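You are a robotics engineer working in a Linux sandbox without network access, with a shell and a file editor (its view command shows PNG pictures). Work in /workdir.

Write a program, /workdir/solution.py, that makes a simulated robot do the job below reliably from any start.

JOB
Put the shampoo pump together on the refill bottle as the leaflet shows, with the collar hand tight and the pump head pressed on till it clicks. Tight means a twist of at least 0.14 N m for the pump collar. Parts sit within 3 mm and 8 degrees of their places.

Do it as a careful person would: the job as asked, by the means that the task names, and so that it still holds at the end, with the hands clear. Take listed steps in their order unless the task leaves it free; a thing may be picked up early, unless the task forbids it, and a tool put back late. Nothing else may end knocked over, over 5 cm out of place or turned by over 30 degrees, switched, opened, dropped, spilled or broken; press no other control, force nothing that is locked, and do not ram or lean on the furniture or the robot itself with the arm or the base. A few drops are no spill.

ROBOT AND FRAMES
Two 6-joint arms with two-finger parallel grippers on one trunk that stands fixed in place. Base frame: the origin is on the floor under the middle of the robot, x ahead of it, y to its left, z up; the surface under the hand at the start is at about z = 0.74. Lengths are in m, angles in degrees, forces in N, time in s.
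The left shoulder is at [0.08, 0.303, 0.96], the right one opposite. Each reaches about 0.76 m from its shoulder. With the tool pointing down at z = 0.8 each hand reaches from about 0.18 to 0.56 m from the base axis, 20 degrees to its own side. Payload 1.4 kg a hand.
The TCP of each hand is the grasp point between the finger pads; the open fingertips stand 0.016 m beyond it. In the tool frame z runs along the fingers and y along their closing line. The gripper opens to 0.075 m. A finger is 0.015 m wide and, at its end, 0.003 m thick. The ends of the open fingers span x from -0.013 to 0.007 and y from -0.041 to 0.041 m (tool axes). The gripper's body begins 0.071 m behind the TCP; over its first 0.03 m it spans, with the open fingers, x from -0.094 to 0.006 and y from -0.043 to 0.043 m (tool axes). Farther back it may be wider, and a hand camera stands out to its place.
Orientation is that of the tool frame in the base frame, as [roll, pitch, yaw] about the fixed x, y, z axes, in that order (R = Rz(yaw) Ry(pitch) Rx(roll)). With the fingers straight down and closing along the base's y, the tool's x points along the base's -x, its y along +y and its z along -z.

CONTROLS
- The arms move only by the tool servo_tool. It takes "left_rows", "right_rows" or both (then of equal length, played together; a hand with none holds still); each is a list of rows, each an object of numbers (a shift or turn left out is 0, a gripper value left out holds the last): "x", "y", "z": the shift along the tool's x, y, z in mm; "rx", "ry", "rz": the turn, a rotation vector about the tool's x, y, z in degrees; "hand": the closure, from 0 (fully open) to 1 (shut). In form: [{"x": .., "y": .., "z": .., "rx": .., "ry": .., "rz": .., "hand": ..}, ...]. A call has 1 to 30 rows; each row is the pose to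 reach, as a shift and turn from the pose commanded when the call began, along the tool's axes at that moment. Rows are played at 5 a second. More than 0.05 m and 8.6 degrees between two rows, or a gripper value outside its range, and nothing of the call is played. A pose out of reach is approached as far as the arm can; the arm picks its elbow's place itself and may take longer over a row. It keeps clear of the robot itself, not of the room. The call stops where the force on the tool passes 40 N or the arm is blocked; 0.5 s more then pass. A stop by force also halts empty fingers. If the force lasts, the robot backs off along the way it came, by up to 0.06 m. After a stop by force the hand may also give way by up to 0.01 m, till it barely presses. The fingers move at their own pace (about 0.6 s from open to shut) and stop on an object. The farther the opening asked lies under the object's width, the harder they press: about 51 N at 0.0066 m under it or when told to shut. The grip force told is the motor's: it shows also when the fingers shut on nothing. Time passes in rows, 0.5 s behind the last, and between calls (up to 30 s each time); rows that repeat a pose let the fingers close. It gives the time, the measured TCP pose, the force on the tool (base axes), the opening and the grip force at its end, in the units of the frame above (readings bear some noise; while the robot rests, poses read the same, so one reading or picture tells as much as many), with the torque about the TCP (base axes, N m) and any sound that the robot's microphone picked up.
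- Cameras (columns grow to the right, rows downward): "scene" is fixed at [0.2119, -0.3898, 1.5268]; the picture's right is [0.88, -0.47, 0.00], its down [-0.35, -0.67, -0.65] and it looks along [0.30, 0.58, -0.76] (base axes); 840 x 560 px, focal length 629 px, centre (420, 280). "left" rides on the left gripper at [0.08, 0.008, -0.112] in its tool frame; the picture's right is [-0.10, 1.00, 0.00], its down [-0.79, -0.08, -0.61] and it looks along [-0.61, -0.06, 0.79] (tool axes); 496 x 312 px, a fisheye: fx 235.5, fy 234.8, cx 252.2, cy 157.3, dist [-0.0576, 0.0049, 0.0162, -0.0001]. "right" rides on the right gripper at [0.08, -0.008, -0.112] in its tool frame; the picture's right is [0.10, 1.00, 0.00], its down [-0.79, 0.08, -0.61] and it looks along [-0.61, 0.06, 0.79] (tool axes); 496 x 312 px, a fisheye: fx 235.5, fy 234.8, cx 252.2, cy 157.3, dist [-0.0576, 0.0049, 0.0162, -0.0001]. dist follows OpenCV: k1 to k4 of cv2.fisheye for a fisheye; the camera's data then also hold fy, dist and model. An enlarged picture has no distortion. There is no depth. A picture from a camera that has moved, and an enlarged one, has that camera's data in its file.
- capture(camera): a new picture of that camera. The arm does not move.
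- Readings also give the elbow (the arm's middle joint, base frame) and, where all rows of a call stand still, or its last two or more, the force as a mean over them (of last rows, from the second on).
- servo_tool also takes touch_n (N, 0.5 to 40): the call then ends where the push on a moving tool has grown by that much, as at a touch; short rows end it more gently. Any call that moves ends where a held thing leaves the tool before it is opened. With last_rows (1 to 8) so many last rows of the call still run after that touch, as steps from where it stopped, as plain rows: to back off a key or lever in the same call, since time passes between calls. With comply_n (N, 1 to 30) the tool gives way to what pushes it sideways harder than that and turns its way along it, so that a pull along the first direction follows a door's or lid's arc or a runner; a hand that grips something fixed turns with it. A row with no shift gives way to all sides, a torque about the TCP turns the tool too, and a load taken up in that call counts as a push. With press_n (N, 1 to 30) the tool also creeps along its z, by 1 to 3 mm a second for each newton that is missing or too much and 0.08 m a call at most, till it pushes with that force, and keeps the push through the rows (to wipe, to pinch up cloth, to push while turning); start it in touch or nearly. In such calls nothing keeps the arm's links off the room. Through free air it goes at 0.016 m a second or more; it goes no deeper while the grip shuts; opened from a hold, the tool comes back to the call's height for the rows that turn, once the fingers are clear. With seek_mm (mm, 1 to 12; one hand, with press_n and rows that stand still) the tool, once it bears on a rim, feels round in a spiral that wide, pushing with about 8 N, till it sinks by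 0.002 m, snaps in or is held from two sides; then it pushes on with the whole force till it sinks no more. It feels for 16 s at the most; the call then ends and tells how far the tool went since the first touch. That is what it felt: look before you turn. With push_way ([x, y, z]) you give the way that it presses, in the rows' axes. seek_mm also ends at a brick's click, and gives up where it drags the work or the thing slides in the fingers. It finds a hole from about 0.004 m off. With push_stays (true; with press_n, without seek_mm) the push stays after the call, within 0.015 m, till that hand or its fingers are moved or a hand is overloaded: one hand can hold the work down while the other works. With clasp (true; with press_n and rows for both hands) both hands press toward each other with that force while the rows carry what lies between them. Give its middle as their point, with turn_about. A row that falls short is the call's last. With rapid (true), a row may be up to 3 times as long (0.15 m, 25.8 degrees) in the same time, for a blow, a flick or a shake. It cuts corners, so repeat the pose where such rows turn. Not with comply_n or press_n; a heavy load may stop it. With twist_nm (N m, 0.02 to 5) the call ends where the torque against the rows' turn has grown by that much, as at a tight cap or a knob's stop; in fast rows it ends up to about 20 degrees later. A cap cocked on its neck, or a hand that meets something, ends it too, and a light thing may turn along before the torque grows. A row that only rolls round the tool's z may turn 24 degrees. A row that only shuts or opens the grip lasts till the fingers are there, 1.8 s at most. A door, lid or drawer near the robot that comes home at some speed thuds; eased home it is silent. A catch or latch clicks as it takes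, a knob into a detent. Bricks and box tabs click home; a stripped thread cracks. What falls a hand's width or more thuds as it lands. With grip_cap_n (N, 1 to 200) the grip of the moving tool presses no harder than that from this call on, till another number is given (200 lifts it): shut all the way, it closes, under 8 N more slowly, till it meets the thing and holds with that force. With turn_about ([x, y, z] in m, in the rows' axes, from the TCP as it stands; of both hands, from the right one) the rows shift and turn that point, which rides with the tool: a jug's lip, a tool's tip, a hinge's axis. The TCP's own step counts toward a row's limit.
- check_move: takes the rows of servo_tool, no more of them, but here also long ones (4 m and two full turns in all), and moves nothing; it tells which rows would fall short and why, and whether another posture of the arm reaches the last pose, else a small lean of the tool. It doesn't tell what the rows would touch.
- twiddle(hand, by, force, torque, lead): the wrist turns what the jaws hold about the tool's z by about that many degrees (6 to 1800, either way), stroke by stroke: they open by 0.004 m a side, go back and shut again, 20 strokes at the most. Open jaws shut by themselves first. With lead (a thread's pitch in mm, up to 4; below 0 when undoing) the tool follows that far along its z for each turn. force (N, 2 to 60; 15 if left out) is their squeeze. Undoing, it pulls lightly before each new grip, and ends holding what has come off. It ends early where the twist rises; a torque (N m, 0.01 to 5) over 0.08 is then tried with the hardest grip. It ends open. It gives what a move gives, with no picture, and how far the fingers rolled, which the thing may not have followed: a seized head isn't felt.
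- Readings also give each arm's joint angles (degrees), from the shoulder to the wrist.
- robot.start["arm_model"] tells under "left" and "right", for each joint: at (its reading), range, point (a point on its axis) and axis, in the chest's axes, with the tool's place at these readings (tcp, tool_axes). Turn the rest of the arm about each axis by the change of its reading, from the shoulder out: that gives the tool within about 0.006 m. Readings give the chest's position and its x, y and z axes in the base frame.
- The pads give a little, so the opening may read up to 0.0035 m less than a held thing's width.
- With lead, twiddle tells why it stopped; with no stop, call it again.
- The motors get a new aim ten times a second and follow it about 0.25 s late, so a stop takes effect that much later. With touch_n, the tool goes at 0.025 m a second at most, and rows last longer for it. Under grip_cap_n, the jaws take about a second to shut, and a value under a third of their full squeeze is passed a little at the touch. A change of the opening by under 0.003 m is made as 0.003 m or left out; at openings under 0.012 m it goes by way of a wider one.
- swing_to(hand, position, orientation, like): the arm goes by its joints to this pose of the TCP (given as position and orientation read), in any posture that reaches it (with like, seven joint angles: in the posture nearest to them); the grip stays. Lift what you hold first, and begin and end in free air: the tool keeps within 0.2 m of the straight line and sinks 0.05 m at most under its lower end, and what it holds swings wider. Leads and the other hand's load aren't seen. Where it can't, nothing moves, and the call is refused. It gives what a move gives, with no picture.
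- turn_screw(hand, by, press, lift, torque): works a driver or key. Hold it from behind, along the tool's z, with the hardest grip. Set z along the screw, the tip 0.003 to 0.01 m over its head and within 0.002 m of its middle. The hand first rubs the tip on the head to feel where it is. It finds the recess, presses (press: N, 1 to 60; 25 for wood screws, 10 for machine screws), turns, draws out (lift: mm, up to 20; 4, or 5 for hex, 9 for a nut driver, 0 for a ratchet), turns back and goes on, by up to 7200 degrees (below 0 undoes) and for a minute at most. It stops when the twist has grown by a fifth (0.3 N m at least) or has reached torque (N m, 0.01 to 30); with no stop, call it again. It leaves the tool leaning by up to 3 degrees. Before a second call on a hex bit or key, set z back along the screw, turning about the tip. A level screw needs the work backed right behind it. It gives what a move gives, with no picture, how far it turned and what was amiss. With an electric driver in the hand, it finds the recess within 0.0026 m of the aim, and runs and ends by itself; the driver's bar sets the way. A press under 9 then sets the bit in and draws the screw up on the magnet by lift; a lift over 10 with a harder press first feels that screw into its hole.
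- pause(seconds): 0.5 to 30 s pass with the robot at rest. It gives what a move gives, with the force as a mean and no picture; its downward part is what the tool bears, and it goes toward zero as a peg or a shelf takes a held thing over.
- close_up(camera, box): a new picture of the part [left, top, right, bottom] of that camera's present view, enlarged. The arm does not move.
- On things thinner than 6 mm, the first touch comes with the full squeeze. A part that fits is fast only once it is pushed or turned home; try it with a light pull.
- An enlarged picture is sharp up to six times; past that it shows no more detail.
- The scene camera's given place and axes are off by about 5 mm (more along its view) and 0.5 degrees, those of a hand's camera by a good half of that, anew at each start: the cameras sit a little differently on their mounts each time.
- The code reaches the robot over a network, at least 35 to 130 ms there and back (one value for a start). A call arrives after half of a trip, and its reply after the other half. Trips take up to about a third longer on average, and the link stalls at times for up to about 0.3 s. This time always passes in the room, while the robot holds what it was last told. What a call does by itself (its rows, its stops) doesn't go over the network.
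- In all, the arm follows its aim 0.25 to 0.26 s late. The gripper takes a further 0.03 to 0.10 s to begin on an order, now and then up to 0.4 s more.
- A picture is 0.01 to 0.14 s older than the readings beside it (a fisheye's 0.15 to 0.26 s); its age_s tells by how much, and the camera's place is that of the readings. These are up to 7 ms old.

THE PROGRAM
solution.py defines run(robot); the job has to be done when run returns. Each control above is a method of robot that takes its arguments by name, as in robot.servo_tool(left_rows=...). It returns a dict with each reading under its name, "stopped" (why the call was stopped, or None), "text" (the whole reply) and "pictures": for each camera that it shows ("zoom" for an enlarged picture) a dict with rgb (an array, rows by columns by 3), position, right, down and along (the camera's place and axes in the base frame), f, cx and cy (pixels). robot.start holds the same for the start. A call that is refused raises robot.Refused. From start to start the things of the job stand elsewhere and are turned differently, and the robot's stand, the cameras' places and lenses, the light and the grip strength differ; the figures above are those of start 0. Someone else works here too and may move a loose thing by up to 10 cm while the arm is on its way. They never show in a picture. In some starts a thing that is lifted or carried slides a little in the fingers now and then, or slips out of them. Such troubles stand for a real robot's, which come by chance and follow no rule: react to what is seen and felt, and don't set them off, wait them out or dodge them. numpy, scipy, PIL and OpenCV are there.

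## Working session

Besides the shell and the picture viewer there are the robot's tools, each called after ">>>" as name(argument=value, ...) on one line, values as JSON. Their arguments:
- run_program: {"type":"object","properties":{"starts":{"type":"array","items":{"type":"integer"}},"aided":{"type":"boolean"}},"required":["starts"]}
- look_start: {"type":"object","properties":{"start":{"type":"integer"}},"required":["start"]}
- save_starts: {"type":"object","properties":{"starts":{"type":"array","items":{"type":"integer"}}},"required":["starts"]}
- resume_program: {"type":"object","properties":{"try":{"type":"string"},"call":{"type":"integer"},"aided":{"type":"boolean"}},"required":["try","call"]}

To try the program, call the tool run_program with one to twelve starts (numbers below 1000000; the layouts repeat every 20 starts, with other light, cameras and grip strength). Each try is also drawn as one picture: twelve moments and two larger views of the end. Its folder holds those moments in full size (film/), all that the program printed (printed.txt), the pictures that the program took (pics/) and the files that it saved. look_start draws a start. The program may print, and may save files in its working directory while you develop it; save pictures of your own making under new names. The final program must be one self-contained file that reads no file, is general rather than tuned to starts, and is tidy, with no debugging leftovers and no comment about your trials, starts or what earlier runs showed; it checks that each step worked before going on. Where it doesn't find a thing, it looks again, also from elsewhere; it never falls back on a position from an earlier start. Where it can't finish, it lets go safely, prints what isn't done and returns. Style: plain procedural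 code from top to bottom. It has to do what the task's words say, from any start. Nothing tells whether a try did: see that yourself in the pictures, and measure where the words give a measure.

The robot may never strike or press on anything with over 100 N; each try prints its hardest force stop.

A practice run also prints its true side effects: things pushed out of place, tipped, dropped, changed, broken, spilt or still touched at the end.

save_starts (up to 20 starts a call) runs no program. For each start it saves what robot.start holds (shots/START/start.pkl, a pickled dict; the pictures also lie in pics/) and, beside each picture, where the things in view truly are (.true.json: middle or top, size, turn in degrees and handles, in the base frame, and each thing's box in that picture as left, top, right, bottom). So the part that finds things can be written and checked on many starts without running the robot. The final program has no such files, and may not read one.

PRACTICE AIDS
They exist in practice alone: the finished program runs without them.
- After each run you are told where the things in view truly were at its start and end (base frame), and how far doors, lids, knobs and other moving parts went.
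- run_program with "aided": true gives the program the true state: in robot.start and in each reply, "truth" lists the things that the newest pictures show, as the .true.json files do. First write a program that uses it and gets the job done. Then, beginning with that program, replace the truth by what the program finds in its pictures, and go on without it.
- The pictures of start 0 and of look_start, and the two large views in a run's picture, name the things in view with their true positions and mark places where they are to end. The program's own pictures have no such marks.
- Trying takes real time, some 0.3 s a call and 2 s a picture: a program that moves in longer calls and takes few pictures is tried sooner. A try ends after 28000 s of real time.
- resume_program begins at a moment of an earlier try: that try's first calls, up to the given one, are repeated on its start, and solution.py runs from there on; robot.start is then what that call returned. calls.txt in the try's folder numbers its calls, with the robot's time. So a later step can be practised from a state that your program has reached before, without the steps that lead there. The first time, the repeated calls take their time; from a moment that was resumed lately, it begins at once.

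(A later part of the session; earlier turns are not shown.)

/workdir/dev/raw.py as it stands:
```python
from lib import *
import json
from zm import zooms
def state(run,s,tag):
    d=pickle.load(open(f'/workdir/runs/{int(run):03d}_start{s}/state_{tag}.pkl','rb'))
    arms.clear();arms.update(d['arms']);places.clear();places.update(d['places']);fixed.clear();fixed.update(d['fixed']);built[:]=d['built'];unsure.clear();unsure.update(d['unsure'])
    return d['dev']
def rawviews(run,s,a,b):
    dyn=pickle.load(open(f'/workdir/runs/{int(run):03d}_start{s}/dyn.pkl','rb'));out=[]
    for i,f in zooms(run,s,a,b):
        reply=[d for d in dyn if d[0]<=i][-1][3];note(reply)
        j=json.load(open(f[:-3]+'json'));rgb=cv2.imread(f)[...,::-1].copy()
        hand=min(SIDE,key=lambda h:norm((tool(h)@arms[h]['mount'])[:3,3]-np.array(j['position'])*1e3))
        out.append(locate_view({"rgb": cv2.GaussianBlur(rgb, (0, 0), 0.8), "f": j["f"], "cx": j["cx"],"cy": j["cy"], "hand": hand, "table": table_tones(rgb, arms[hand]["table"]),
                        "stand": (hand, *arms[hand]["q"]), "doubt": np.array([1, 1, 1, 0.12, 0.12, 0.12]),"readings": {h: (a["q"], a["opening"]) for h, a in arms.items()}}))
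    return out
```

```bash
cd /workdir && cat src/m_hands.py src/n_job.py
```

```text
# ---------------------------------------------------------------- taking and placing things

def slide(robot, hand, goal, pace=10.0):
    if not glide(robot, hand, goal, pace):
        raise RuntimeError(f"the {hand} hand was stopped short")


def gripping(hand):
    """Whether the jaws stand as wide as the thing that they were shut on."""
    return -5 < arms[hand]["opening"] - arms[hand]["width"] < 4


def check_grip(hand, name):
    if not gripping(hand):
        log("opening", arms[hand]["opening"], arms[hand]["width"])  # DEBUG
        raise RuntimeError(f"the {name} is not in the hand")


def reach(robot, name, grasp, doubt, back=backed):
    """Shut the jaws on a thing, looking at it on the way in."""
    hand = grasp.hand
    jaws(robot, hand, grasp.opening)
    travel(robot, hand, joints_for(hand, back(places[name] @ grasp.pose, hover(name))))
    for away in (hover(name) / 2, 0):
        refit(robot, hand, name, doubt)
        slide(robot, hand, back(places[name] @ grasp.pose, away), 6)
    log("at grasp", gap(tool(hand), places[name] @ grasp.pose))  # DEBUG
    jaws(robot, hand, 0, FORCE[name])
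    log("gripped", arms[hand]["opening"], DEV["reply"][hand + "_finger_force"])  # DEBUG
    arms[hand]["width"] = grasp.width
    check_grip(hand, name)


def take(robot, name, grasp, doubt, back=backed):
    """Grasp a thing, and enter it in the hand, centred and square between the jaws."""
    reach(robot, name, grasp, doubt, back)
    frame = inv(tool(grasp.hand))
    point, axis = at(frame @ places[name], grasp.pose[2, 3] * UP), (frame @ places[name])[:3, 2]
    frame = pose(tipping(axis, axis * [1, 0, 1]), point * [1, 0, 1]) @ shift(*-point) @ frame
    unsure.discard(name)
    arms[grasp.hand]["holds"] = {part: frame @ places.pop(part) for part in (built if name in built else [name])}


def release(robot, hand, play=22.0):
    """Open the jaws by so much, and enter what they held where it then is."""
    places.update({name: tool(hand) @ H for name, H in arms[hand]["holds"].items()})
    arms[hand]["holds"] = {}
    jaws(robot, hand, arms[hand]["opening"] + play)


def withdraw(robot, hand, back=backed):
    """Draw a hand back till it and its load are clear of everything, or as far as the arm reaches."""
    points, bodies = laden(hand), obstacles(hand)
    for away in range(45, 200, 15):
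        q = joints_for(hand, back(tool(hand), away))
        if q is None or clearance(hand, q, points, bodies, 18) >= 18:
            break
    glide(robot, hand, back(tool(hand), away), 9)


def low_way(hand, goal):
    """Postures on the lowest clear way by which a hand can carry the bottle upright to goal, or None."""
    start, points = tool(hand), laden(hand)
    bodies = [(body, T, margin + 4) for body, T, margin in obstacles(hand)]
    step = gap(start, goal)
    aside = unit(np.cross(UP, step[:3]))
    for lift, bow in itertools.product((10, 24, 45, 70, 100), (0, 20, -20, 45, -45, 75, -75)):
        poses = [shift(*UP * lift + aside * bow * np.sin(np.pi * t)) @ nudged(start, step * t) for t in paced(24)]
        path = [joints_for(hand, T) for T in poses]
        if all(q is not None and clearance(hand, q, points, bodies) > (3 if 3 <= i <= 20 else -2)
               for i, q in enumerate(path)):
            log("carry", lift, bow)  # DEBUG
            return [pressing(hand, T, -4) for T in [raised(start, lift * t) for t in paced(lift // 6 + 2)] + poses]
    return None


def stand_bottle(robot, hand):
    """Lower the held bottle onto the table and let go of it."""
    foot = at(tool(hand), arms[hand]["holds"]["bottle"][:3, 3])
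    glide(robot, hand, raised(tool(hand), TABLE - 2 - foot[2]), 4)
    release(robot, hand)
    set_bottle(pose(places["bottle"], np.r_[middle_of("bottle")[:2], TABLE]))
    withdraw(robot, hand)


def bring_bottle(robot):
    """Stand the bottle on a free spot that both hands reach well, unless it is on one."""
    if "bottle" in unsure or "bottle" not in places:
        locate(robot, "bottle")
    spots = [np.array([x, y, TABLE]) for y in (0, 20, -20, 45, -45) for x in (380, 362, 398)]
    if min(norm(spot - places["bottle"][:3, 3]) for spot in spots) < 15:
        return
    spot = max(spots, key=lambda spot: room(spot + BODIES["bottle"]["skin"], things(*built), 0, 12))
    goal = pose(places["bottle"], spot)
    for hand in SIDE:
        park(robot, hand)
    value, grasp, _ = choose_grasp("bottle", goal, 0)
    if value < -50:
        raise RuntimeError("the bottle cannot be taken")
    take(robot, "bottle", grasp, (2, 0.7, 0.01, 0.01))
    way = low_way(grasp.hand, goal @ inv(arms[grasp.hand]["holds"]["bottle"]))
    if way is None or follow(robot, {grasp.hand: way})["stopped"]:
        raise RuntimeError("the bottle could not be carried")
    check_grip(grasp.hand, "bottle")
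    stand_bottle(robot, grasp.hand)
    refit(robot, grasp.hand, "bottle", (3, 0.7, 0.01, 0.01))


def holder_of(name):
    return next((hand for hand in SIDE if name in arms[hand]["holds"]), None)


def pick_up(robot, name):
    """Find a part and take it in a grasp in which it can be put on the bottle, or passed on for that."""
    if name in unsure or name not in places:
        locate(robot, name)
    for hand in SIDE:
        park(robot, hand)
    goal, passing = places["bottle"] @ shift(z=SEATS[name].height), None
    for least in (0.5, -3.5):
        value, grasp, stance = choose_grasp(name, goal, least)
        log("grasp", name, value, grasp)  # DEBUG
        if value < -50:
            value, grasp, stance, passing = choose_handover(name, goal, least)
            log("handover", value, grasp, passing)  # DEBUG
        if value > -50:
            break
    else:
        unsure.add(name)
        raise RuntimeError(f"the {name} cannot be taken")
    places[name], arms[grasp.hand]["passing"] = stance, passing
    take(robot, name, grasp, {"ball": (2, 0.7, 0.01, 0.01), "spring": (2, 0.7, 0.01, 4)}.get(name, (2, 0.7, 2, 2)))
    withdraw(robot, grasp.hand, raised)
    check_grip(grasp.hand, name)


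def hand_over(robot, name):
    """Hold a part out and pass it to the other hand."""
    giver = holder_of(name)
    meeting_pose, taking = arms[giver]["passing"]
    travel(robot, giver, joints_for(giver, meeting_pose))
    check_grip(giver, name)
    places[name] = tool(giver) @ arms[giver]["holds"][name]
    refit(robot, giver, name, (2, 2, 4, 4))
    take(robot, name, taking, (2.5, 2.5, 3, 3), drawn)
    arms[giver]["holds"], arms[taking.hand]["passing"] = {}, None
    release(robot, giver, 12)
    slide(robot, giver, drawn(tool(giver), 50), 8)


def bring(robot, hand, name):
    """Carry a part over the bottle."""
    park(robot, OTHER[hand])
    G, goal = inv(arms[hand]["holds"][name]), places["bottle"] @ shift(z=SEATS[name].height)
    ratings = ways_to_leave(hand, name, goal, G, arms[hand]["width"], -10)
    over = raised(goal, stack_top() + 14 - goal[2, 3])
    azimuths = [0] if name == "head" else [AZIMUTHS[k] for k in np.argsort(-ratings)[:4] if ratings[k] > -50]
    travel(robot, hand, *(joints_for(hand, over @ rz(azimuth) @ G, 0) for azimuth in azimuths))
    check_grip(hand, name)


def held_height(hand, name):
    """How high the foot of a held part is over the bottle's foot."""
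    return at(tool(hand), arms[hand]["holds"][name][:3, 3])[2] - places["bottle"][2, 3]


def on_axis(hand, name, seat, height):
    """The pose of the jaws that holds a part in line with a seat, at a height over the bottle's foot."""
    H = arms[hand]["holds"][name]
    R = (tool(hand) @ H)[:3, :3]
    R = places["bottle"] if name == "head" else tipping(R[:, 2], UP) @ R
    return pose(R, (*mouth(seat.base)[:2], places["bottle"][2, 3] + height)) @ inv(H)


def leading_point(seat):
    """The point on a part's axis at which its close fit begins."""
    return UP * (mouth(seat.base)[2] - places["bottle"][2, 3] - seat.entry)


def line_up(robot, hand, name, seat, height, within, depth=0.0, aside=(0, 0)):
    """Hold a part where a dip by depth brings it in line with a seat at this height, measured to within so many mm."""
    arm = arms[hand]
    for turn in range(9):
        check_grip(hand, name)
        measure(robot, hand, name, 0.6 if turn else 1)
        goal, point = shift(*aside) @ on_axis(hand, name, seat, height), at(arm["holds"][name], leading_point(seat))
        q, over = joints_for(hand, goal, -1), held_height(hand, name) - height
        landing = true_pose(hand, arm["q"] + dip(hand, over))
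        miss, tilt = (at(goal, point) - at(landing, point))[:2], norm(gap(landing, goal)[3:])
        log("  miss", miss, "over", over, "tilt", tilt)  # DEBUG
        if q is None:
            break
        if norm(miss) > 4 or abs(over - depth) > 3.5 or tilt > 2.3 + 0.3 * turn:
            turn_joints(robot, hand, q - dip(hand, depth) - arm["q"], max(norm(miss), abs(over - depth), 2 * tilt) / 5)
        elif norm(miss) > within + 0.1 * turn:
            creep(robot, hand, point, miss)
        else:
            return
    raise RuntimeError(f"the {name} could not be lined up")


def lower(robot, hand, name, seat, end, pace):
    """Lower a held part in line to a height."""
    start = held_height(hand, name)
    heights = start + (end - start) * paced(int(abs(end - start) / pace) + 2)
    path = [joints_for(hand, on_axis(hand, name, seat, height), -1) for height in heights]
    if any(q is None for q in path) or follow(robot, {hand: path})["stopped"]:
        raise RuntimeError(f"the {name} could not be lowered")
    check_grip(hand, name)


def seating(robot, hand, name, seat):
    """Measure a held part that has been lowered. Returns its height, and how far it is off the middle of its seat."""
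    check_grip(hand, name)
    T = measure(robot, hand, name, 0.8)
    log("  lowered to", T, "off", (at(places["bottle"] @ T, leading_point(seat)) - mouth(seat.base))[:2], DEV["reply"][hand + "_force"]), report(name, "bottle")  # DEBUG
    return T[2, 3], norm((at(places["bottle"] @ T, leading_point(seat)) - mouth(seat.base))[:2])


def insert(robot, hand, name, seat):
    """Line a held part up and lower it into a seat, aiming a little differently each time, till it is seen to be in.

    Where it cannot go deep enough to show that, it is enough that it is right over the middle.
    """
    lead = leading_point(seat)[2]
    if lead > 15:
        line_up(robot, hand, name, seat, seat.entry + lead + 12, 3.5)
        lower(robot, hand, name, seat, seat.entry + 7, 5)
    for aside in 0.9 * np.array([(0, 0), (0, 0), (1, 0), (-1, 0), (0, 1), (0, -1), (0, 0)]):
        line_up(robot, hand, name, seat, seat.entry - 2, 0.15 + 0.3 * seat.play, 8, aside)
        end = max(lowest(name, inv(arms[hand]["holds"][name]), arms[hand]["width"]), seat.height) - 1.5
        if end > seat.entry + 8:
            raise RuntimeError(f"the {name} is held too deep")
        turn_joints(robot, hand, dip(hand, held_height(hand, name) - max(end, seat.entry - 7)), 5)
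        height, off = seating(robot, hand, name, seat)
        if max(seat.drop, end + 2) < height < seat.entry - 3.5:
            lower(robot, hand, name, seat, end, 2.5)
            height, off = seating(robot, hand, name, seat)
        if height < seat.drop and off < 3.5 or end > seat.entry - 6 and height < end + 5 and off < seat.play - 0.7:
            return
        if height < seat.entry - 3.5:
            slide(robot, hand, raised(tool(hand), seat.entry + 6 - height), 5)
        else:
            turn_joints(robot, hand, dip(hand, height - seat.entry - 6), 2)
    raise RuntimeError(f"the {name} does not go in")


def seated(robot, hand, name):
    """Whether a part that has been let go sits in its place. The ball and the spring sink out of sight."""
    def good(T):
        return T[2, 3] < SEATS[name].height + 4.5 and norm(T[:2, 3]) < 4 and angle_between(T[:3, 2], UP) < 8

    home, left_at = shift(z=SEATS[name].height), inv(places["bottle"]) @ places[name]
    if name in ("ball", "spring"):
        T = inspect(top_views(robot, hand, mouth(name)), name, [left_at]) if name == "spring" else None
        if "thud" not in "".join(sounds) and (T is None or mouth(name)[2] < mouth("barrel")[2] + 8):
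            T = home
        report(name, "bottle")  # DEBUG
    else:
        T = check_on(robot, hand, name, [home, left_at], good)
    if T is None:
        lose(name)
    elif good(T) and name != "collar":
        places[name] = places["bottle"] @ home
    return T is not None and good(T)


# ---------------------------------------------------------------- the job

TWIST = 0.33  # N m that end a stroke: the 0.14 that the collar needs, and what the joints' friction may feign
PATIENCE = 2800  # s after which no step is begun anew


def offer(robot, name):
    """Bring a part over the bottle, with the other hand's camera watching. Returns the hand that holds it."""
    if not holder_of(name):
        pick_up(robot, name)
    if arms[holder_of(name)]["passing"]:
        hand_over(robot, name)
    hand = holder_of(name)
    bring(robot, hand, name)
    watch(robot, hand, name)
    sounds.clear()
    return hand


def mount(robot, name):
    """Put a part on the bottle."""
    hand = offer(robot, name)
    try:
        for seat in [OVER_PISTON] * (name == "collar") + [SEATS[name]]:
            insert(robot, hand, name, seat)
    except RuntimeError:
        if gripping(hand):
            raise
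    release(robot, hand)
    note(robot.pause(seconds=0.5))
    withdraw(robot, hand)
    if not seated(robot, hand, name):
        raise RuntimeError(f"the {name} is not in its place")
    built.append(name)


def swivel(hand, start, end, force=0.0):
    """Postures that take the jaws round the collar from one azimuth to another."""
    steps = paced(int(abs(end - start) / 5.5) + 1)
    return [pressing(hand, collar_grip(start + (end - start) * t), force) for t in steps]


def stroke(robot, hand, start, end):
    """Turn the collar by one stroke and go back. Returns whether it stopped the jaws or made them slip."""
    jaws(robot, hand, 0, FORCE["collar"])
    arms[hand]["width"] = SPOTS["collar"][0][1]
    check_grip(hand, "collar")
    reply = follow(robot, {hand: swivel(hand, start, end, 4)}, twist_nm=TWIST)
    log("stroke", str(reply["stopped"])[:50], reply[hand + "_wrist_torque"], reply[hand + "_force"], heading(-tool(hand)[:3, 0])), report("collar")  # DEBUG
    if not reply["stopped"]:
        ease(robot, hand)
    jaws(robot, hand, 62)
    follow(robot, {hand: swivel(hand, start - (start - heading(-tool(hand)[:3, 0]) + 20) % 360 + 20, start)})
    return bool(reply["stopped"]) or reply[hand + "_wrist_torque"][2] < -0.8 * TWIST


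def tighten(robot):
    """Hold the bottle with one hand and screw the collar tight with the other."""
    for hand in SIDE:
        park(robot, hand)
    value, grasp, start, end = choose_hold()
    log("hold", value, grasp, start, end)  # DEBUG
    if value < -50:
        raise RuntimeError("the bottle cannot be held")
    holder, hand = grasp.hand, OTHER[grasp.hand]
    reach(robot, "bottle", grasp, (2, 0.7, 0.01, 0.01))
    ease(robot, holder)
    jaws(robot, hand, 62)
    travel(robot, hand, joints_for(hand, raised(collar_grip(start), 40)))
    stops = 0
    for count in range(int(2000 / (start - end)) + 4):
        if stops or count % 3 == 0:
            T = inv(places["bottle"]) @ places["collar"]
            T = inspect(top_views(robot, hand, mouth("piston")), "collar", [T], (1.5, 2, 1, 1))
            report("collar", "bottle")  # DEBUG
            if T is None:
                raise RuntimeError("the collar is not where it was")
            if stops >= 2 and T[2, 3] < TIGHT + min(stops, 4):
                break
            slide(robot, hand, collar_grip(start), 6)
        stops = stops + 1 if stroke(robot, hand, start, end) else 0
    else:
        raise RuntimeError("the collar does not get tight")
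    places["collar"] = places["bottle"] @ shift(z=TIGHT)
    withdraw(robot, hand)
    park(robot, hand)
    release(robot, holder)
    withdraw(robot, holder)


def press_head(robot):
    """Set the head on the piston and press it down, harder and harder, till it snaps on. The hand keeps hold of it."""
    hand = offer(robot, "head")
    insert(robot, hand, "head", SEATS["head"])
    jaws(robot, hand, 0, 50)
    for force in range(6, 43, 3):
        T = on_axis(hand, "head", SNAPPED, max(172 - force / 4, 167.5))
        reply = follow(robot, {hand: [pressing(hand, T, force)] * 2})
        log("press", force, held_height(hand, "head"), reply[hand + "_force"], arms[hand]["opening"], sounds[-1])  # DEBUG
        top_views(robot, hand, mouth("piston")), report("head", "piston", "bottle")  # DEBUG
        if (snapped := "snap" in "".join(sounds)) or reply["stopped"]:
            break
    T = on_axis(hand, "head", SNAPPED, SNAPPED.height)
    follow(robot, {hand: [pressing(hand, T, force * share) for share in (0.6, 0.3, 0.1, 0)]})
    if not snapped and measure(robot, hand, "head", 1)[2, 3] > SNAPPED.drop:
        raise RuntimeError("the head does not snap on")


def straighten(robot):
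    """Leave the head upright, facing the right way. Its nozzle may tip it forward, so it is let go a hair back."""
    def good(T):
        return T[2, 3] < SNAPPED.drop and norm(at(T, 12 * UP)[:2]) < 2.3 and abs(heading(T[:3, 0])) < 4.5

    home = shift(z=SNAPPED.height)
    try:
        if not (hand := holder_of("head")):
            value, grasp, _ = choose_grasp("head", places["bottle"] @ shift(z=SEATS["head"].height), 0.5)
            if value < -50:
                raise RuntimeError("the head cannot be taken")
            take(robot, "head", grasp, (2, 0.7, 2, 2))
            watch(robot, hand := grasp.hand, "head")
        line_up(robot, hand, "head", SNAPPED, SNAPPED.height, 0.5, 0, -0.8 * places["bottle"][:2, 0])
        report("head", "piston", "bottle")  # DEBUG
    finally:
        if holder_of("head"):
            release(robot, hand)
    withdraw(robot, hand)
    T = check_on(robot, hand, "head", [home], good)
    report("piston")  # DEBUG
    if T is None or not good(T):
        raise RuntimeError("the head does not stand straight")


def put_down(robot, hand):
    """Lay what a hand holds on a free patch of the table."""
    points, bodies = laden(hand), obstacles(hand)
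    for x, y, yaw in itertools.product((350, 400, 300), (150, 220, 290), range(0, 360, 45)):
        T = shift(x, SIDE[hand] * y) @ rz(yaw) @ ry(180)
        T = raised(T, TABLE + 1 - at(T, points)[:, 2].min())
        if rating(hand, [T, raised(T, 50)], points, bodies, 0) > -50:
            travel(robot, hand, joints_for(hand, raised(T, 50)))
            glide(robot, hand, T, 5)
            unsure.update(arms[hand]["holds"])
            release(robot, hand)
            withdraw(robot, hand)
            return park(robot, hand)


def clear_hands(robot, empty):
    """Stand a held bottle down, open hands that carry nothing, and draw both arms back. If empty, lay loads down."""
    for hand, arm in arms.items():
        ease(robot, hand)
        for name in arm["holds"]:
            places.pop(name, None)
    for hand in sorted(SIDE, key=lambda hand: (bool(arms[hand]["holds"]), -tool(hand)[2, 3])):
        arm = arms[hand]
        if arm["holds"] and not gripping(hand):
            fallen = next(iter(arm["holds"]))
            release(robot, hand)
            lose(fallen)
        elif "bottle" in arm["holds"]:
            stand_bottle(robot, hand)
        elif arm["shut"] and not arm["holds"]:
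            release(robot, hand, 14)
        if abs(arm["q"] - REST).max() > 5:
            withdraw(robot, hand, raised if arm["holds"] else backed)
            park(robot, hand)
    for hand in SIDE:
        if empty and arms[hand]["holds"]:
            put_down(robot, hand)


def attempt(robot, step, *names):
    """Carry out a step. After a mishap, draw back, look afresh and try again, in the end with a new grasp."""
    for turn in range(6):
        try:
            if turn:
                clear_hands(robot, turn >= 3)
                unsure.add("bottle")
                bring_bottle(robot)
            return step(robot, *names)
        except (RuntimeError, robot.Refused) as error:
            problem = str(error)
            log("PROBLEM", problem)  # DEBUG
        if clock["now"] > PATIENCE:
            break
    raise RuntimeError(problem)


def let_go(robot):
    """Leave both hands empty and drawn back."""
    for _ in range(3):
        try:
            return clear_hands(robot, True)
        except (RuntimeError, robot.Refused) as error:
            problem = str(error)
    print(f"The hands could not be cleared: {problem}.")


def run(robot):
    steps = [("move the bottle into reach", bring_bottle),
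             *((f"put on the {name}", mount, name) for name in PARTS[:-1]),
             ("tighten the collar", tighten), ("read the label", read_label), ("press on the head", press_head),
             ("set the head straight", straighten)]
    try:
        survey(robot)
        while steps:
            attempt(robot, *steps[0][1:])
            checkpoint(steps[0][0].replace(" ", "_"))  # DEBUG
            steps.pop(0)
        print("The pump is assembled.")
    except (RuntimeError, robot.Refused) as problem:
        print(f"Stopped: {problem}. Not done:", "; ".join(step[0] for step in steps))
    let_go(robot)
```

```bash
cd /workdir && sed -n 222,240p src/j_plan.py; cat src/i_find.py src/k_survey.py
```

```text
    for azimuth, allow in zip(AZIMUTHS, allowed):
        best, P = (-99, 0), T @ rz(azimuth) @ G
        if allow and P[2, 2] < -0.25 and joints_for(hand, P, 3) is not None:
            poses = [backed(P, away) for away in (0, 12, 28, hover(name))]
            for play in (8, 5.5, 3.5):
                if best[0] < play - 1:
                    opening = min(width + 2 * play, OPEN)
                    value = rating(hand, poses, shell(opening, width), bodies, least)
                    if value > best[0]:
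                        own = room(np.vstack([at(P, shell(opening)) for P in poses[:3]]), [(BODIES[name], T, 0)])
                        best = max(best, (min(value, own) if own > 2 else -99, opening))
            if best[0] > -50:
                best = best[0] - 5 * (1 - in_sight(name, T, poses[-1] @ arms[hand]["mount"])), best[1]
        results.append(best)
    return np.array(results).T


def ways_to_leave(hand, name, goal, G, width, spare=2.4):
    """For each azimuth, how well a hand can bring a thing down to its goal and leave it there.


# ---------------------------------------------------------------- finding things

WORKSPACE = np.array([[290.0, -430], [680, 560]])
STANDING, LYING, UPSIDE_DOWN = (0, 24), (80, 100), (156, 180)
STANCES = {"seal": [STANDING, UPSIDE_DOWN], "barrel": [(75, 105)], "spring": [(0, 0), (90, 90)],
           "piston": [STANDING, LYING], "collar": [STANDING, LYING, UPSIDE_DOWN], "head": [STANDING, LYING, UPSIDE_DOWN],
           "bottle": [(0, 0)]}


def covered(view, bodies):
    """Which pixels of a view the bodies cover, with a little to spare."""
    mask = np.zeros(view["rgb"].shape[:2], np.uint8)
    for body, T, _ in bodies:
        for piece in body["pieces"]:
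            if at(inv(view["T"]) @ T, piece)[:, 2].max() > 10:
                cv2.fillConvexPoly(mask, cv2.convexHull(project(view, at(T, piece)).astype(np.int32)), 1)
    return cv2.dilate(mask, np.ones((7, 7))) > 0


def sample(view, picture, points, others):
    """The values of a picture made from a view at points in space; NaN where the view does not show them."""
    picture = np.pad(np.where(covered(view, [*view["hands"], *others]), np.nan, picture), 1, constant_values=np.nan)
    column, row = np.clip(project(view, points) + 1.5, 0, len(picture) - 1).astype(np.int32).T
    return picture[row, column]


def presence(views, body, points, others):
    """How well the views agree that each point is filled with the body's colour, from 0 to 1."""
    total, count = np.full(len(points), np.log(0.2), np.float32), np.ones(len(points), np.float32)
    live = np.arange(len(points))
    for view in views:
        like = likeness(body["colour"], view["rgb"], view["table"])
        if body["wiry"]:
            size = int(5 * view["f"] / norm(points.mean(0) - view["T"][:3, 3])) + 2
            like = cv2.morphologyEx(np.maximum(like, glitter(view, points.mean(0))), cv2.MORPH_CLOSE, np.ones((size, size)))
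        values = sample(view, np.log(0.08 + cv2.blur(like, (3, 3))), points[live], others)
        total[live] += np.nan_to_num(values)
        count[live] += np.isfinite(values)
        live = live[(count[live] < 6) | (total[live] > count[live] * np.log(0.12))]
    return np.exp(total / count)


def plan_view(views, mix, region, cell, height, others):
    """What the views agree on for a level plane, as a mix of tones. Returns its grid and the values there."""
    grid = np.mgrid[tuple(slice(a, b, cell) for a, b in zip(*region))]
    points = np.c_[grid.reshape(2, -1).T, np.full(grid[0].size, height)]
    layers = np.array([sample(view, (tones(cv2.blur(view["rgb"], (3, 3))) - view["table"]) @ mix, points, others)
                       for view in views])
    layers[0, np.isnan(layers).all(0)] = 0
    return grid, np.nanmedian(layers, 0).reshape(grid[0].shape), np.isfinite(layers).sum(0).reshape(grid[0].shape)


def find_boards(views):
    """Enter the two boards in places: pale rectangles in a plan of the table that is made from all the views."""
    cell = 2.5
    grid, plan, _ = plan_view(views, [-5, -3.2, 1], WORKSPACE, cell, TABLE + 5, around())
    plan = plan.clip(-0.3, 0.5)
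    yaws, scores = np.arange(-134, -45, 1.5), []
    for yaw in yaws:
        score = 0
        for side, (length, away) in enumerate([(75, 82), (82, 75)] * 2):
            u, v, _ = at(rz(-yaw - 90 * side), np.mgrid[-48:49, -48:49, :1].reshape(3, -1).T * cell).T
            step = (abs(v) < length) * (away - u) * np.exp(-((away - u) / 6) ** 2)
            score += np.sqrt(cv2.filter2D(plan, -1, step.reshape(97, 97) / abs(step).sum()).clip(0))
        scores.append(score)
    scores, found = np.array(scores), []
    for _ in BOARDS:
        k, i, j = np.unravel_index(scores.argmax(), scores.shape)
        found.append(shift(*grid[:, i, j], TABLE) @ rz(yaws[k]))
        log("  board", found[-1], yaws[k], scores.max())  # DEBUG
        scores[:, norm(np.moveaxis(grid, 0, -1) - grid[:, i, j]) < 150] = 0
    log("  next", scores.max())  # DEBUG
    for name, T in zip(BOARDS, sorted(found, key=lambda T: -T[1, 3])):
        poses, _, _ = fit(best_views(views, name, T, 12), {name: guess(name, T, (4, 1, 0.01, 2))}, around())
        places[name] = poses[name]


def probes(body, inner, outer, count=140):
    """Points near the body's surface, at signed distances between inner and outer."""
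    corners = np.vstack(body["pieces"])
    points = np.random.default_rng(0).uniform(corners.min(0) - outer - 1, corners.max(0) + outer + 1, (20000, 3))
    d = distance(body, points)
    return points[(d > inner) & (d < outer)][:count]


def glints(views, others, region):
    """Poses for the ball, with scores: small cool patches that have warm wood all round them."""
    ring = (abs(norm(np.moveaxis(np.mgrid[-7:8, -7:8], 0, -1)) - 6) < 0.6).astype(np.uint8)
    found = []
    for floor in (TABLE, TABLE + 8):
        grid, cool, count = plan_view(views, [-1, 1, 0], region + [[-12], [12]], 1.5, floor + 8.5, others)
        score = (cv2.blur(cool, (4, 4)) - cv2.dilate(cool, ring)) * (count > 1)
        peaks = np.argwhere(score == cv2.dilate(score, np.ones((15, 15))))
        found += [(shift(*grid[:, i, j], floor), score[i, j]) for i, j in peaks]
    return sorted(found, key=lambda item: -item[1])[:4]


def candidates(views, name, others, region):
    """For each way in which a thing may rest, the poses that best fill the space that has its colour, with scores."""
    body, rng = LOOKS[name], np.random.default_rng(0)
    cell, top = (5, 870) if name == "bottle" else (3, 806)
    low = np.r_[region[0], TABLE - 4]
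    grid = np.mgrid[tuple(slice(a, b, cell) for a, b in zip(low, [*region[1], top]))].astype(np.float32)
    points = grid.reshape(3, -1).T
    volume = presence(views, body, points, others)
    odds = np.maximum(volume.astype(float) - 0.2, 1e-3) ** 3
    volume = np.pad(volume.reshape(grid.shape[1:]), 1)
    inside, outside = probes(body, -2, -0.4) - body["middle"], probes(body, 3, 7) - body["middle"]
    hull = np.vstack(BODIES[name]["pieces"])
    hull = hull[ConvexHull(hull).vertices] - body["middle"]
    weights = np.r_[np.full(len(inside), 1 / len(inside)), np.full(len(outside), -0.8 / len(outside))]

    def rested(angles, p):
        R = Rotation.from_euler("zyz", angles, degrees=True).as_matrix()
        below = (R[:, 2] @ hull.T).min(1)
        p[:, 2] = np.clip(p[:, 2] + below, TABLE - 3, TABLE + (0 if name == "bottle" else 9)) - below
        index = (np.vstack([inside, outside]) @ R.mT + (p[:, None] - low)) / cell + 1
        return angles, p, map_coordinates(volume, index.transpose(2, 0, 1), order=1) @ weights

    found = []
    for least, most in STANCES[name]:
        limits = np.array([[-999, least, -999], [999, most, 999]])
        angles = rng.uniform(*limits, (1500, 3))
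        p = points[rng.choice(len(points), len(angles), p=odds / odds.sum())] - Rotation.from_euler(
            "zyz", angles, degrees=True).apply(inside[rng.integers(len(inside), size=len(angles))])
        angles, p, score = rested(angles, p)
        for size in np.geomspace(1, 0.1, 30):
            turns = rng.normal(size=p.shape) * size * min(700 / body["radius"], 25)
            trial = rested(np.clip(angles + turns, *limits), p + rng.normal(size=p.shape) * size * (2 + body["radius"] / 8))
            better = trial[2] > score
            angles[better], p[better], score[better] = (values[better] for values in trial)
            keep = np.argsort(-score)[:max(int(0.88 * len(score)), 120)]
            angles, p, score = angles[keep], p[keep], score[keep]
        best = []
        for (spin, tilt, yaw), middle, value in zip(angles, p, score):
            T = shift(*middle) @ rz(yaw) @ ry(tilt) @ rz(spin) @ shift(*-body["middle"])
            if len(best) < 2 and all(apart(name, T, other) > body["radius"] for other, _ in best):
                best.append((T, value))
        found += best
    return [(T, value) for T, value in found if value > 0.75 * max(value for _, value in found)]


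def apart(name, A, B):
    """How far two poses of a thing differ, leaving out what its symmetry hides."""
    body = BODIES[name]
    ends = body["middle"] + body["radius"] * np.array([UP, -UP] + [[1, 0, 0]] * (name == "head"))
    turned = norm(at(A, ends[::-1]) - at(B, ends)).max() if name == "spring" else np.inf
    return min(norm(at(A, ends) - at(B, ends)).max(), turned)


def around(*skipped):
    """The bodies that stand about, with their poses, leaving out the named ones; with the bottle, all on it."""
    skipped += tuple(built) * ("bottle" in skipped)
    return [(BODIES[name], T, 1.0) for name, T in places.items() if name not in skipped] + list(fixed.values())


def best_views(views, name, T, count):
    """The views that show most of a thing, and largest."""
    worth = []
    for view in views:
        points = visible_edges(view, LOOKS[name], T, [*view["hands"], *around(name)])[0]
        worth.append(len(points) * min(view["f"], 500) / norm(T[:3, 3] - view["T"][:3, 3]) ** 1.5)
    return [views[i] for i in np.argsort(worth)[::-1][:count] if worth[i]]


def guess(name, T, doubt, *skipped):
    """A guess for fit that may be off by so many mm and degrees, across and along the vertical.

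    On the bottle ride the parts that show there, leaving out the named ones.
    """
    across, high, tilt, yaw = doubt
    frame = shift(*at(T, LOOKS[name]["middle"]))
    riders = [(BODIES[part], inv(places["bottle"]) @ places[part]) for part in built[1:]
              if name == "bottle" and part not in ("ball", "spring", *skipped)]
    return dict(LOOKS[name], riders=riders), T, frame, np.array([across, across, high, tilt, tilt, yaw], float)


def find(views, name, region=WORKSPACE):
    """Search the views for a thing. Returns its likeliest pose and the share of its edges that they bear out."""
    others = around(name, *BOARDS) + [(POST, places[BOARDS[0]], 1)]
    doubt = {"bottle": (5, 3, 0.3, 0.01), "ball": (3, 3, 0.01, 0.01), "spring": (4, 3, 0.01, 12)}.get(name, (4, 3, 12, 12))
    results = [(0, None, 0)]
    for T, score in glints(views, others, region) if name == "ball" else candidates(views, name, others, region):
        if score > 0.05:
            poses, support, _ = fit(best_views(views, name, T, 8), {name: guess(name, T, doubt)}, around(name))
            log("  candidate", name, T, score, poses[name], support[name])  # DEBUG
            results.append((support[name] ** 2 * score, poses[name], support[name]))
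    return max(results, key=lambda result: result[0])[1:]


def label_yaw(views, T):
    """How the bottle at T is turned, from the two upright edges of its label, and how plain these are."""
    cameras = fit(views, {"bottle": guess("bottle", T, (0.01, 0.01, 0.01, 0.01))}, around("bottle"))[2]
    out, heights = disc(1, 0, count=360), np.arange(26, 66, 2.0)
    points = T[:3, 3] + 28.7 * out + heights[:, None, None] * UP
    steps = []
    for view in views:
        view = dict(view, T=cameras[view["stand"]])
        light = sample(view, tones(view["rgb"])[..., 2], points.reshape(-1, 3), around("bottle", *BOARDS))
        light = light.reshape(len(heights), -1)
        light[:, (unit(view["T"][:3, 3] - points[0]) * out).sum(1) < 0.25] = np.nan
        step = sum(np.roll(light, -k, 1) - np.roll(light, k, 1) for k in (1, 2, 3, 4)) / 4
        steps.append(np.median(np.nan_to_num(step), 0))
    steps = np.mean(steps, 0)
    score = np.roll(steps, int(LABEL)) - np.roll(steps, -int(LABEL))
    return score.argmax() + 90.0, score.max()


def find_leaflet(spots):
    """A block that covers the leaflet, from the printed spots on its leaning face; else a wall behind the things."""
    spots = spots[(spots[:, 0] > 600) & (spots[:, 0] < 950) & (abs(spots[:, 1]) < 500) & (spots[:, 2] > TABLE + 15)]
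    if len(spots) < 15:
        return solid("white", blocks=[box((690, -600, TABLE), (750, 600, TABLE + 320))], spacing=50), np.eye(4), 1.0
    a, b, c = spots[np.random.default_rng(0).integers(len(spots), size=(3, 300))]
    normals = unit(np.cross(b - a, c - a))
    near = (abs(((spots[:, None] - a) * normals).sum(-1)) < 4) & (norm(normals) > 0.5)
    spots = spots[near[:, near.sum(0).argmax()]]
    back = np.linalg.svd(spots - spots.mean(0))[2][2]
    back *= np.sign(back[0])
    side = unit(np.cross(UP, back))
    T = pose(np.c_[back, side, np.cross(back, side)], spots.mean(0))
    width = at(inv(T), spots)[:, 1]
    T = T @ shift(0, (width.min() + width.max()) / 2, (TABLE - T[2, 3]) / T[2, 2])
    half = max(420 - np.ptp(width) / 2, np.ptp(width) / 2) + 5
    return solid("white", blocks=[box((0, -half, 0), (60, half, 320))], spacing=50), T, 1.0


def headroom(name, T):
    """How far a thing at T is above what it would rest on."""
    points = at(T, BODIES[name]["edges"][:, 0])
    boards = [distance(LOOKS[board], at(inv(places[board]), points)).min() for board in BOARDS]
    return min(points[:, 2].min() - TABLE, *boards)


def level():
    """Tilt and lift the calibrated frame till the things rest on the table and the boards. Returns that change."""
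    things, middle, x = [name for name in places if name not in BOARDS], shift(500, 50, TABLE), np.zeros(3)
    for board in BOARDS:
        places[board][2, 3] = TABLE
    levers = np.array([[1, places[name][1, 3] - 50, 500 - places[name][0, 3]] for name in things]) * [1, RAD, RAD]
    for width in (4, 2, 1, 1):
        change = moved(np.eye(4), middle, np.r_[0, 0, x, 0])
        error = np.array([headroom(name, change @ places[name]) for name in things])
        weighted = levers.T / (1 + (error / width) ** 2) ** 2
        x = np.linalg.solve(weighted @ levers + np.diag([0.02, 2, 2]), weighted @ (levers @ x - error))
    log("level", x, dict(zip(things, error)))  # DEBUG
    for arm in arms.values():
        arm["base"] = change @ arm["base"]
    for name in things:
        places[name] = change @ places[name]
    return change


# ---------------------------------------------------------------- the first look round

# Joint angles, well above everything on the table, that show it from many sides and turn every joint.
SURVEY = np.array([[-19, 33, 71, 70, 85, -62], [-13, -11, 136, 3, 75, -51], [23, -6, 134, 6, 106, -82],
                   [14, 39, 61, 79, 96, -20], [12, 29, 77, 65, 105, 50], [5, 13, 109, 20, 58, 71],
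                   [-4, -22, 139, 19, 86, -1], [24, -31, 114, 73, 117, 53], [-25, 21, 106, 82, 56, 39]], float)


def wake(robot):
    for hand in SIDE:
        picture = robot.start["pictures"][hand]
        lens = {key: picture[key] for key in ("f", "fy", "cx", "cy", "dist")} | {"size": picture["rgb"].shape[:2]}
        arms[hand] = {"base": np.eye(4), "offset": np.zeros(6), "lens": lens, "holds": {}, "shut": False,
                      "mount": inv(read_pose(robot.start, hand) @ JAWS) @ camera_pose(picture)}
    note(robot.start)
    for hand in SIDE:
        ease(robot, hand)


def look_round(robot):
    """Take both hands through the survey poses. Returns fisheye shots for calibration and enlarged views."""
    shots, views = [], []
    for step, (left, right) in enumerate([(REST, REST), *zip(SURVEY, np.roll(SURVEY, -4, 0))]):
        follow(robot, {hand: sweep(hand, arms[hand]["q"], q) for hand, q in zip(SIDE, (left, right))})
        note(robot.pause(seconds=0.5))
        for hand, s in SIDE.items():
            rgb = robot.capture(camera=hand)["pictures"][hand]["rgb"]
            shots.append({"hand": hand, "q": arms[hand]["q"], "grey": cv2.cvtColor(rgb, cv2.COLOR_RGB2GRAY)})
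            if step == 0:
                arms[hand]["table"] = np.median(tones(rgb[10:90, 150:350]), (0, 1))
                arms[hand]["mount doubt"] = 0.4 if fit_mount(robot, hand) else 3
            else:
                views += [close_up(robot, hand, [500, s * y, TABLE], 170) for y in (90, 350)]
    return shots, [view for view in views if view]


def survey(robot):
    """Look round, calibrate the arms, and enter everything that is seen in places."""
    wake(robot)
    shots, views = look_round(robot)
    spots = calibrate(shots)
    for hand, arm in arms.items():
        arm["table"] = np.median([tones(view["rgb"][::8, ::8]) for view in views if view["hand"] == hand], (0, 1, 2))
    for view in views:
        locate_view(view)["table"] = table_tones(view["rgb"], arms[view["hand"]]["table"])
    fixed.update(deck=(DECK, np.eye(4), 1.0), leaflet=find_leaflet(spots))
    find_boards(views)
    fixed["wall"] = (WALL, shift(y=np.mean([places[board][1, 3] for board in BOARDS])), 1.0)
    for name in ("bottle", "collar", "piston", "seal", "barrel", "head", "spring", "ball"):
        T, support = find(views, name)
        if support > 0.28:
            places[name] = T
        if support < 0.65 or name == "spring" and T[2, 2] < 0.985:
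            unsure.add(name)
    fixed["leaflet"] = find_leaflet(at(level(), spots))
```

```bash
cd /workdir && cat dev/w1.py dev/fake.py dev/hook.py dev/ed.py
```

```text
from raw import *
import re
def label_yaw2(views, T, ch):
    cameras = fit(views, {"bottle": guess("bottle", T, (0.01, 0.01, 0.01, 0.01))}, around("bottle"))[2]
    out, heights = disc(1, 0, count=360), np.arange(26, 66, 2.0)
    points = T[:3, 3] + 28.7 * out + heights[:, None, None] * UP
    steps,seen = [],[]
    for view in views:
        view = dict(view, T=cameras[view["stand"]])
        t=tones(view["rgb"])
        light = sample(view, {0:t[...,1],1:t[...,1]+t[...,2],2:t[...,1]-t[...,0]}[ch], points.reshape(-1, 3), [])
        light = light.reshape(len(heights), -1)
        light[:, (unit(view["T"][:3, 3] - points[0]) * out).sum(1) < 0.25] = np.nan
        step = sum(np.roll(light, -k, 1) - np.roll(light, k, 1) for k in (1, 2, 3, 4)) / 4
        steps.append(np.median(np.nan_to_num(step), 0));seen.append(np.isfinite(step).mean(0)>0.5)
    steps = np.sum(steps, 0)/np.maximum(np.sum(seen,0),1)
    a,b = np.roll(steps, int(LABEL)) , -np.roll(steps, -int(LABEL))
    score=a+b;k=score.argmax()
    far=abs((np.arange(360)-k+180)%360-180)>10
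    return float((k + 90.0+180)%360-180), round(float(score.max()),2),round(float(a[k]),2),round(float(b[k]),2),round(float(score[far].max()),2)
for s in (43,44,51,41,55,58,50,52,57):
    dev=state(16,s,'tighten_the_collar');c=dev['calls']
    vs=rawviews(16,s,c,c+17)
    print(s,'true',dev['truth']['refill bottle']['yaw'],'gauge',round(heading(dev['gauge'][:3,0]),1))
    for n in (3,6)[:len(vs)//3]:
        print('   ',n,*[label_yaw2(vs[:n],places['bottle'],ch) for ch in range(3)])
"""Dry run of solution.py on a kinematic robot with perfect perception: python3 fake.py START"""
import os,sys,pickle,numpy as np
k=sys.argv[1];os.makedirs(f'/tmp/fake_start{k}',exist_ok=True);os.chdir(f'/tmp/fake_start{k}');open('log.txt','w')
exec(compile(open('/workdir/solution.py').read(),'/workdir/solution.py','exec'))
class Fake:
    class Refused(Exception): pass
    def __init__(s):
        s.start=pickle.load(open(f'/workdir/shots/{k}/start.pkl','rb'));s.T={h:read_pose(s.start,h) for h in SIDE};s.w={h:75 for h in SIDE};s.t=0
        s.truth=list(pickle.load(open(f'/workdir/data/survey{k}.pkl','rb'))['truth'].values())
    def reply(s):
        r={'heard':'snap','stopped':None,'text':'','time':s.t,'truth':s.truth}
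        for h,T in s.T.items():
            r.update({h+'_position':T[:3,3]/1e3,h+'_orientation':Rotation.from_matrix(T[:3,:3]).as_euler('xyz',degrees=True),h+'_grip_width':s.w[h]/1e3,h+'_force':[0,0,0],h+'_mean force':[0,0,0],h+'_finger_force':0,h+'_wrist_torque':[0,0,0]})
        return r
    def servo_tool(s,**k):
        for h in SIDE:
            T0=last=s.T[h];rows=k.get(h+'_rows',[]);assert len(rows)<=30
            for r in rows:
                T=T0@pose(rot([r.get(a,0) for a in('rx','ry','rz')]),[r.get(a,0) for a in 'xyz']);g=gap(last,T);assert norm(g[:3])<50 and norm(g[3:])<8.6,g;last=T
                if 'hand' in r: s.w[h]=75*(1-r['hand']) if r['hand']<1 or 'grip_cap_n' not in k else s.width
            s.T[h]=last
        s.t+=.7+.2*max(len(k.get(h+'_rows',[])) for h in SIDE);return s.reply()
    def swing_to(s,**k): return s.reply()
    def twiddle(s,**k): return s.reply()
    def pause(s,**k): return s.reply()
    def close_up(s,**k): s.t+=.1;DEV['pics']=DEV.get('pics',0)+1;return {'pictures':{'zoom':{'rgb':np.full((496,496,3),100,np.uint8),'f':900,'cx':248,'cy':248}}}
R=Fake();PLAY*=0;DROOP*=0;STIFFNESS*=1e3
def find(views,name,*a,**kw): return places[name],1.
def fit(views,g,*a,**kw): return {n:x[1] for n,x in g.items()},{n:1. for n in g},{}
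def fit_hard(views,g,others,name,*a):
    r=fit(views,g)
    if 'spring' in g and 'spring' in places and 'bottle' in g: r[1]['spring']=0
    return r[0],r[1],{v['stand']:v['T'] for v in views}
def label_yaw(v,T): return DEV['truth']['refill bottle']['yaw'],1
def report(*a): pass
_checkpoint=checkpoint
def checkpoint(t): _checkpoint(t);log('CHECK',t,'cpu',time.process_time())
def survey(robot):
    cached(robot)
    if START==4: places['barrel']=pickle.load(open('/workdir/data/bak/found4.pkl','rb'))[0]['barrel']
_reach,_stroke=reach,stroke
def reach(robot,name,grasp,*a,**kw): R.width=grasp.width;return _reach(robot,name,grasp,*a,**kw)
def stroke(robot,hand,a,b):
    R.width=45.8;_stroke(robot,hand,a,b);d=min((a-b)/120,places['collar'][2,3]-TABLE-TIGHT);places['collar']=raised(places['collar'],-d);return d<.1
_jaws=jaws
def jaws(robot,hand,o,f=0):
    if f and arms[hand]['holds']: R.width=arms[hand]['width']
    return _jaws(robot,hand,o,f)
run(R);print(k,'sim',R.t,'calls',DEV['calls'],'pics',DEV.get('pics'),'cpu',time.process_time(),flush=True)
import pickle,time,os,traceback,sys,copy,re
np.set_printoptions(precision=2,suppress=True,linewidth=200,legacy='1.25')
DEV={'calls':0,'time':0,'truth':{},'first':{},'t0':time.time(),'gauge':np.eye(4),'n':0,'dyn':[]}
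NAMES={'bottle':'refill bottle','seal':'neck seal','barrel':'pump barrel','ball':'valve ball','spring':'pump spring','piston':'piston','collar':'pump collar','head':'pump head','valve board':'valve board','plunger board':'plunger board'}
START=int(re.search(r'start(\d+)',os.getcwd()).group(1)) if 'start' in os.getcwd() else 0
def fmt(a):
    if isinstance(a,float): return '%.2f'%a
    if isinstance(a,dict): return '{'+', '.join(f'{k}: {fmt(v)}' for k,v in a.items())+'}'
    if isinstance(a,(list,tuple)): return '['+', '.join(map(fmt,a))+']'
    if isinstance(a,np.ndarray) and a.shape==(4,4): return '<%s z%s y%.0f>'%(a[:3,3].round(1),a[:3,2].round(2),heading(a[:3,0]))
    return str(a)
class Abort(Exception): pass
LIMIT={'problems':5,'time':1350}
def log(*a):
    _log(*a)
    if a and isinstance(a[0],str) and a[0]=='PROBLEM':
        DEV['problems']=DEV.get('problems',0)+1
        if DEV['problems']>=LIMIT['problems']: raise Abort('too many problems')
def _log(*a):
    with open('log.txt','a') as f: f.write('%d %.0fs '%(DEV['calls'],DEV['time'])+' '.join(map(fmt,a))+'\n')
def keep_truth(r):
    t=r.get('truth')
    if t:
        for x in (t['things'] if isinstance(t,dict) and 'things' in t else t):
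            if isinstance(x,dict): DEV['truth'][x['name']]=dict(x,call=DEV['calls']);DEV['first'].setdefault(x['name'],x)
def report(*names):
    for n in names:
        t=DEV['truth'].get(NAMES[n])
        if t:
            c=np.array(t['centre'])*1e3
            log('   TRUTH',n,c,'tilt',t['tilt'],'yaw',t['yaw'],'z',np.array(t['foot_top_z'])*1e3-740,'age',DEV['calls']-t['call'],*(('err',at(inv(DEV['gauge']),middle_of(n))-c,'tilt',angle_between(places[n][:3,2],UP)) if n in places else ()),{k:v for k,v in t.items() if k not in ('name','centre','size','yaw','tilt','foot_top_z','box','call')} or '')
class Spy:
    def __init__(s,robot): s.robot=robot;s.start=robot.start;s.Refused=robot.Refused;keep_truth(robot.start)
    def __getattr__(s,name):
        def call(**k):
            DEV['calls']+=1
            if DEV['time']>LIMIT['time']: raise Abort('too long')
            try: r=getattr(s.robot,name)(**k)
            except s.Refused as e:
                log('REFUSED',name,str(e)[:300]);raise
            DEV['time']=r.get('time',DEV['time']);keep_truth(r)
            if 'left_position' in r:
                DEV['reply']={k:v for k,v in r.items() if k not in('pictures','truth')}
                DEV['dyn'].append((DEV['calls'],name,{h:a.get('command') for h,a in arms.items()},DEV['reply']))
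                other=[l for l in r['text'].split('\n') if l and not re.match(r'(left|right|time|chest)',l)]
                if other and name!='swing_to': log('   SAID',name,' | '.join(other)[:500])
            return r
        return call
def dump(name,obj):
    if isinstance(obj,dict) and 'arms' in obj: obj=dict(obj,arms={h:dict(a,passing=a.get('passing') and (a['passing'][0],tuple(a['passing'][1]))) for h,a in obj['arms'].items()})
    try:
        with open(name,'wb') as f: pickle.dump(obj,f)
    except Exception as e: _log('dump failed',name,repr(e)[:80])
def checkpoint(tag):
    dump('state_%s.pkl'%tag,dict(arms=arms,places=places,fixed=fixed,built=built,unsure=unsure,dev={k:DEV[k] for k in ('calls','time','truth','first','gauge')},extra=DEV.get('extra')))
    log('CHECKPOINT',tag)
def restore(path):
    d=pickle.load(open(path,'rb'));arms.update({h:dict(a,passing=a.get('passing') and (a['passing'][0],Grasp(*a['passing'][1]))) for h,a in d['arms'].items()});places.update(d['places']);fixed.update(d['fixed']);built[:]=d['built'];unsure.update(d['unsure']);DEV.update(d['dev']);DEV['extra']=d['extra']
def cached(robot):
    P,A,Gg,L=pickle.load(open(f'/workdir/data/found{START}.pkl','rb'))
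    wake(robot)
    for h in SIDE: arms[h].update({k:A[h][k] for k in ('base','offset','mount','table')})
    places.update(P);fixed['leaflet']=(solid('white',blocks=L[0]['pieces'],spacing=50),*L[1:]);DEV['gauge']=Gg
    fixed['wall']=(WALL,shift(y=np.mean([places[b][1,3] for b in BOARDS])),1.0)
    fixed['deck']=(DECK,np.eye(4),1.0)
    follow(robot,{h:sweep(h,arms[h]['q'],REST) for h in SIDE})
def pack(v): return {**{k:x for k,x in v.items() if k!='hands'},'rgb':cv2.imencode('.jpg',v['rgb'],[1,97])[1]}
def bodyname(b): return next((n for n in LOOKS if LOOKS[n]['edges'] is b['edges'] or BODIES[n] is b),'post' if b is POST else None)
_fit,_find=fit,find
def overlay(v,cam,things,others):
    v=dict(v,T=cam);im=v['rgb'].copy()
    for body,T in things:
        p,t,a,free=visible_edges(v,body,T,[*v['hands'],*others,*[(b,U,0) for b,U in things if U is not T]])
        for u,f in zip(project(v,p),free): cv2.circle(im,tuple(u.round().astype(int).tolist()),1,(0,255,0) if f else (255,255,0),-1)
    return im
def keep(*a,**k):
    try: _keep(*a,**k)
    except Exception: _log('keep failed',traceback.format_exc()[-300:])
def _keep(kind,views,names,things,cams,others,**more):
    DEV['n']+=1;os.makedirs('ov',exist_ok=True);tag='ov/%04d_%s_%s'%(DEV['calls'],kind,'_'.join(map(str,names)))
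    if len(views)>5 or not views: return
    cv2.imwrite(tag+'.jpg',np.hstack([overlay(v,cams.get(v['stand'],v['T']),things,others) for v in views])[...,::-1],[1,88])
    dump(tag+'.pkl',dict(views=[pack(v) for v in views],arms=arms,places=places,built=built,truth=DEV['truth'],gauge=DEV['gauge'],others=[(bodyname(b),T,m) for b,T,m in others],**more))
_fit_hard=fit_hard
def fit_hard(views,guesses,others,*a,**k):
    r=_fit_hard(views,guesses,others,*a,**k)
    if 1:
        keep('fit',views,list(guesses),[(b,r[0][n]@P) for n,g in guesses.items() for b,P in [(g[0],np.eye(4)),*g[0]['riders']]],r[2],others,guesses={n:(bodyname(g[0]),*g[1:]) for n,g in guesses.items()},result=r,sought=a[0])
    return r
def find(views,name,*a,**k):
    DEV['finding']=True
    try: T,sup=_find(views,name,*a,**k)
    finally: DEV['finding']=False
    keep('find',views,[name],[(LOOKS[name],T)] if T is not None else [],{},around(name),args=a,result=T)
    log('found',name,T,sup)
    return T,sup
def hooked(f):
    def g(robot):
        try: f(Spy(robot))
        except Exception:
            log(traceback.format_exc());print(traceback.format_exc()[-200:])
        log('real',time.time()-DEV['t0'],'cpu',time.process_time());dump('dyn.pkl',DEV['dyn'])
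    return g

def gauge():
    names=[n for n in places if NAMES[n] in DEV['truth']]
    A=np.array([np.array(DEV['truth'][NAMES[n]]['centre'])*1e3 for n in names]);B=np.array([middle_of(n) for n in names])
    ok=norm(A-B)<25;a=A[ok]-A[ok].mean(0);b=B[ok]-B[ok].mean(0);yaw=np.degrees(np.arctan2((a[:,0]*b[:,1]-a[:,1]*b[:,0]).sum(),(a[:,:2]*b[:,:2]).sum()))
    DEV['gauge']=shift(*B[ok].mean(0)[:2])@rz(yaw)@shift(*-A[ok].mean(0)[:2]);log('survey errors',dict(zip(names,at(inv(DEV['gauge']),B)-A)),'unsure',unsure)
_survey=survey
def survey(robot):
    _survey(robot)
    if DEV['truth']: gauge()
    checkpoint('survey')
def sub(f,a,b,n=1):
    f='/workdir/src/'+f+'.py' if '/' not in f else f
    s=open(f).read(); assert s.count(a)>=1,(f,a); assert n!=1 or s.count(a)==1,(f,a,s.count(a)); open(f,'w').write(s.replace(a,b))
def between(f,a,b,new):
    f='/workdir/src/'+f+'.py' if '/' not in f else f
    s=open(f).read(); i=s.index(a); j=s.index(b,i) if b else len(s); open(f,'w').write(s[:i]+new+s[j:])
```

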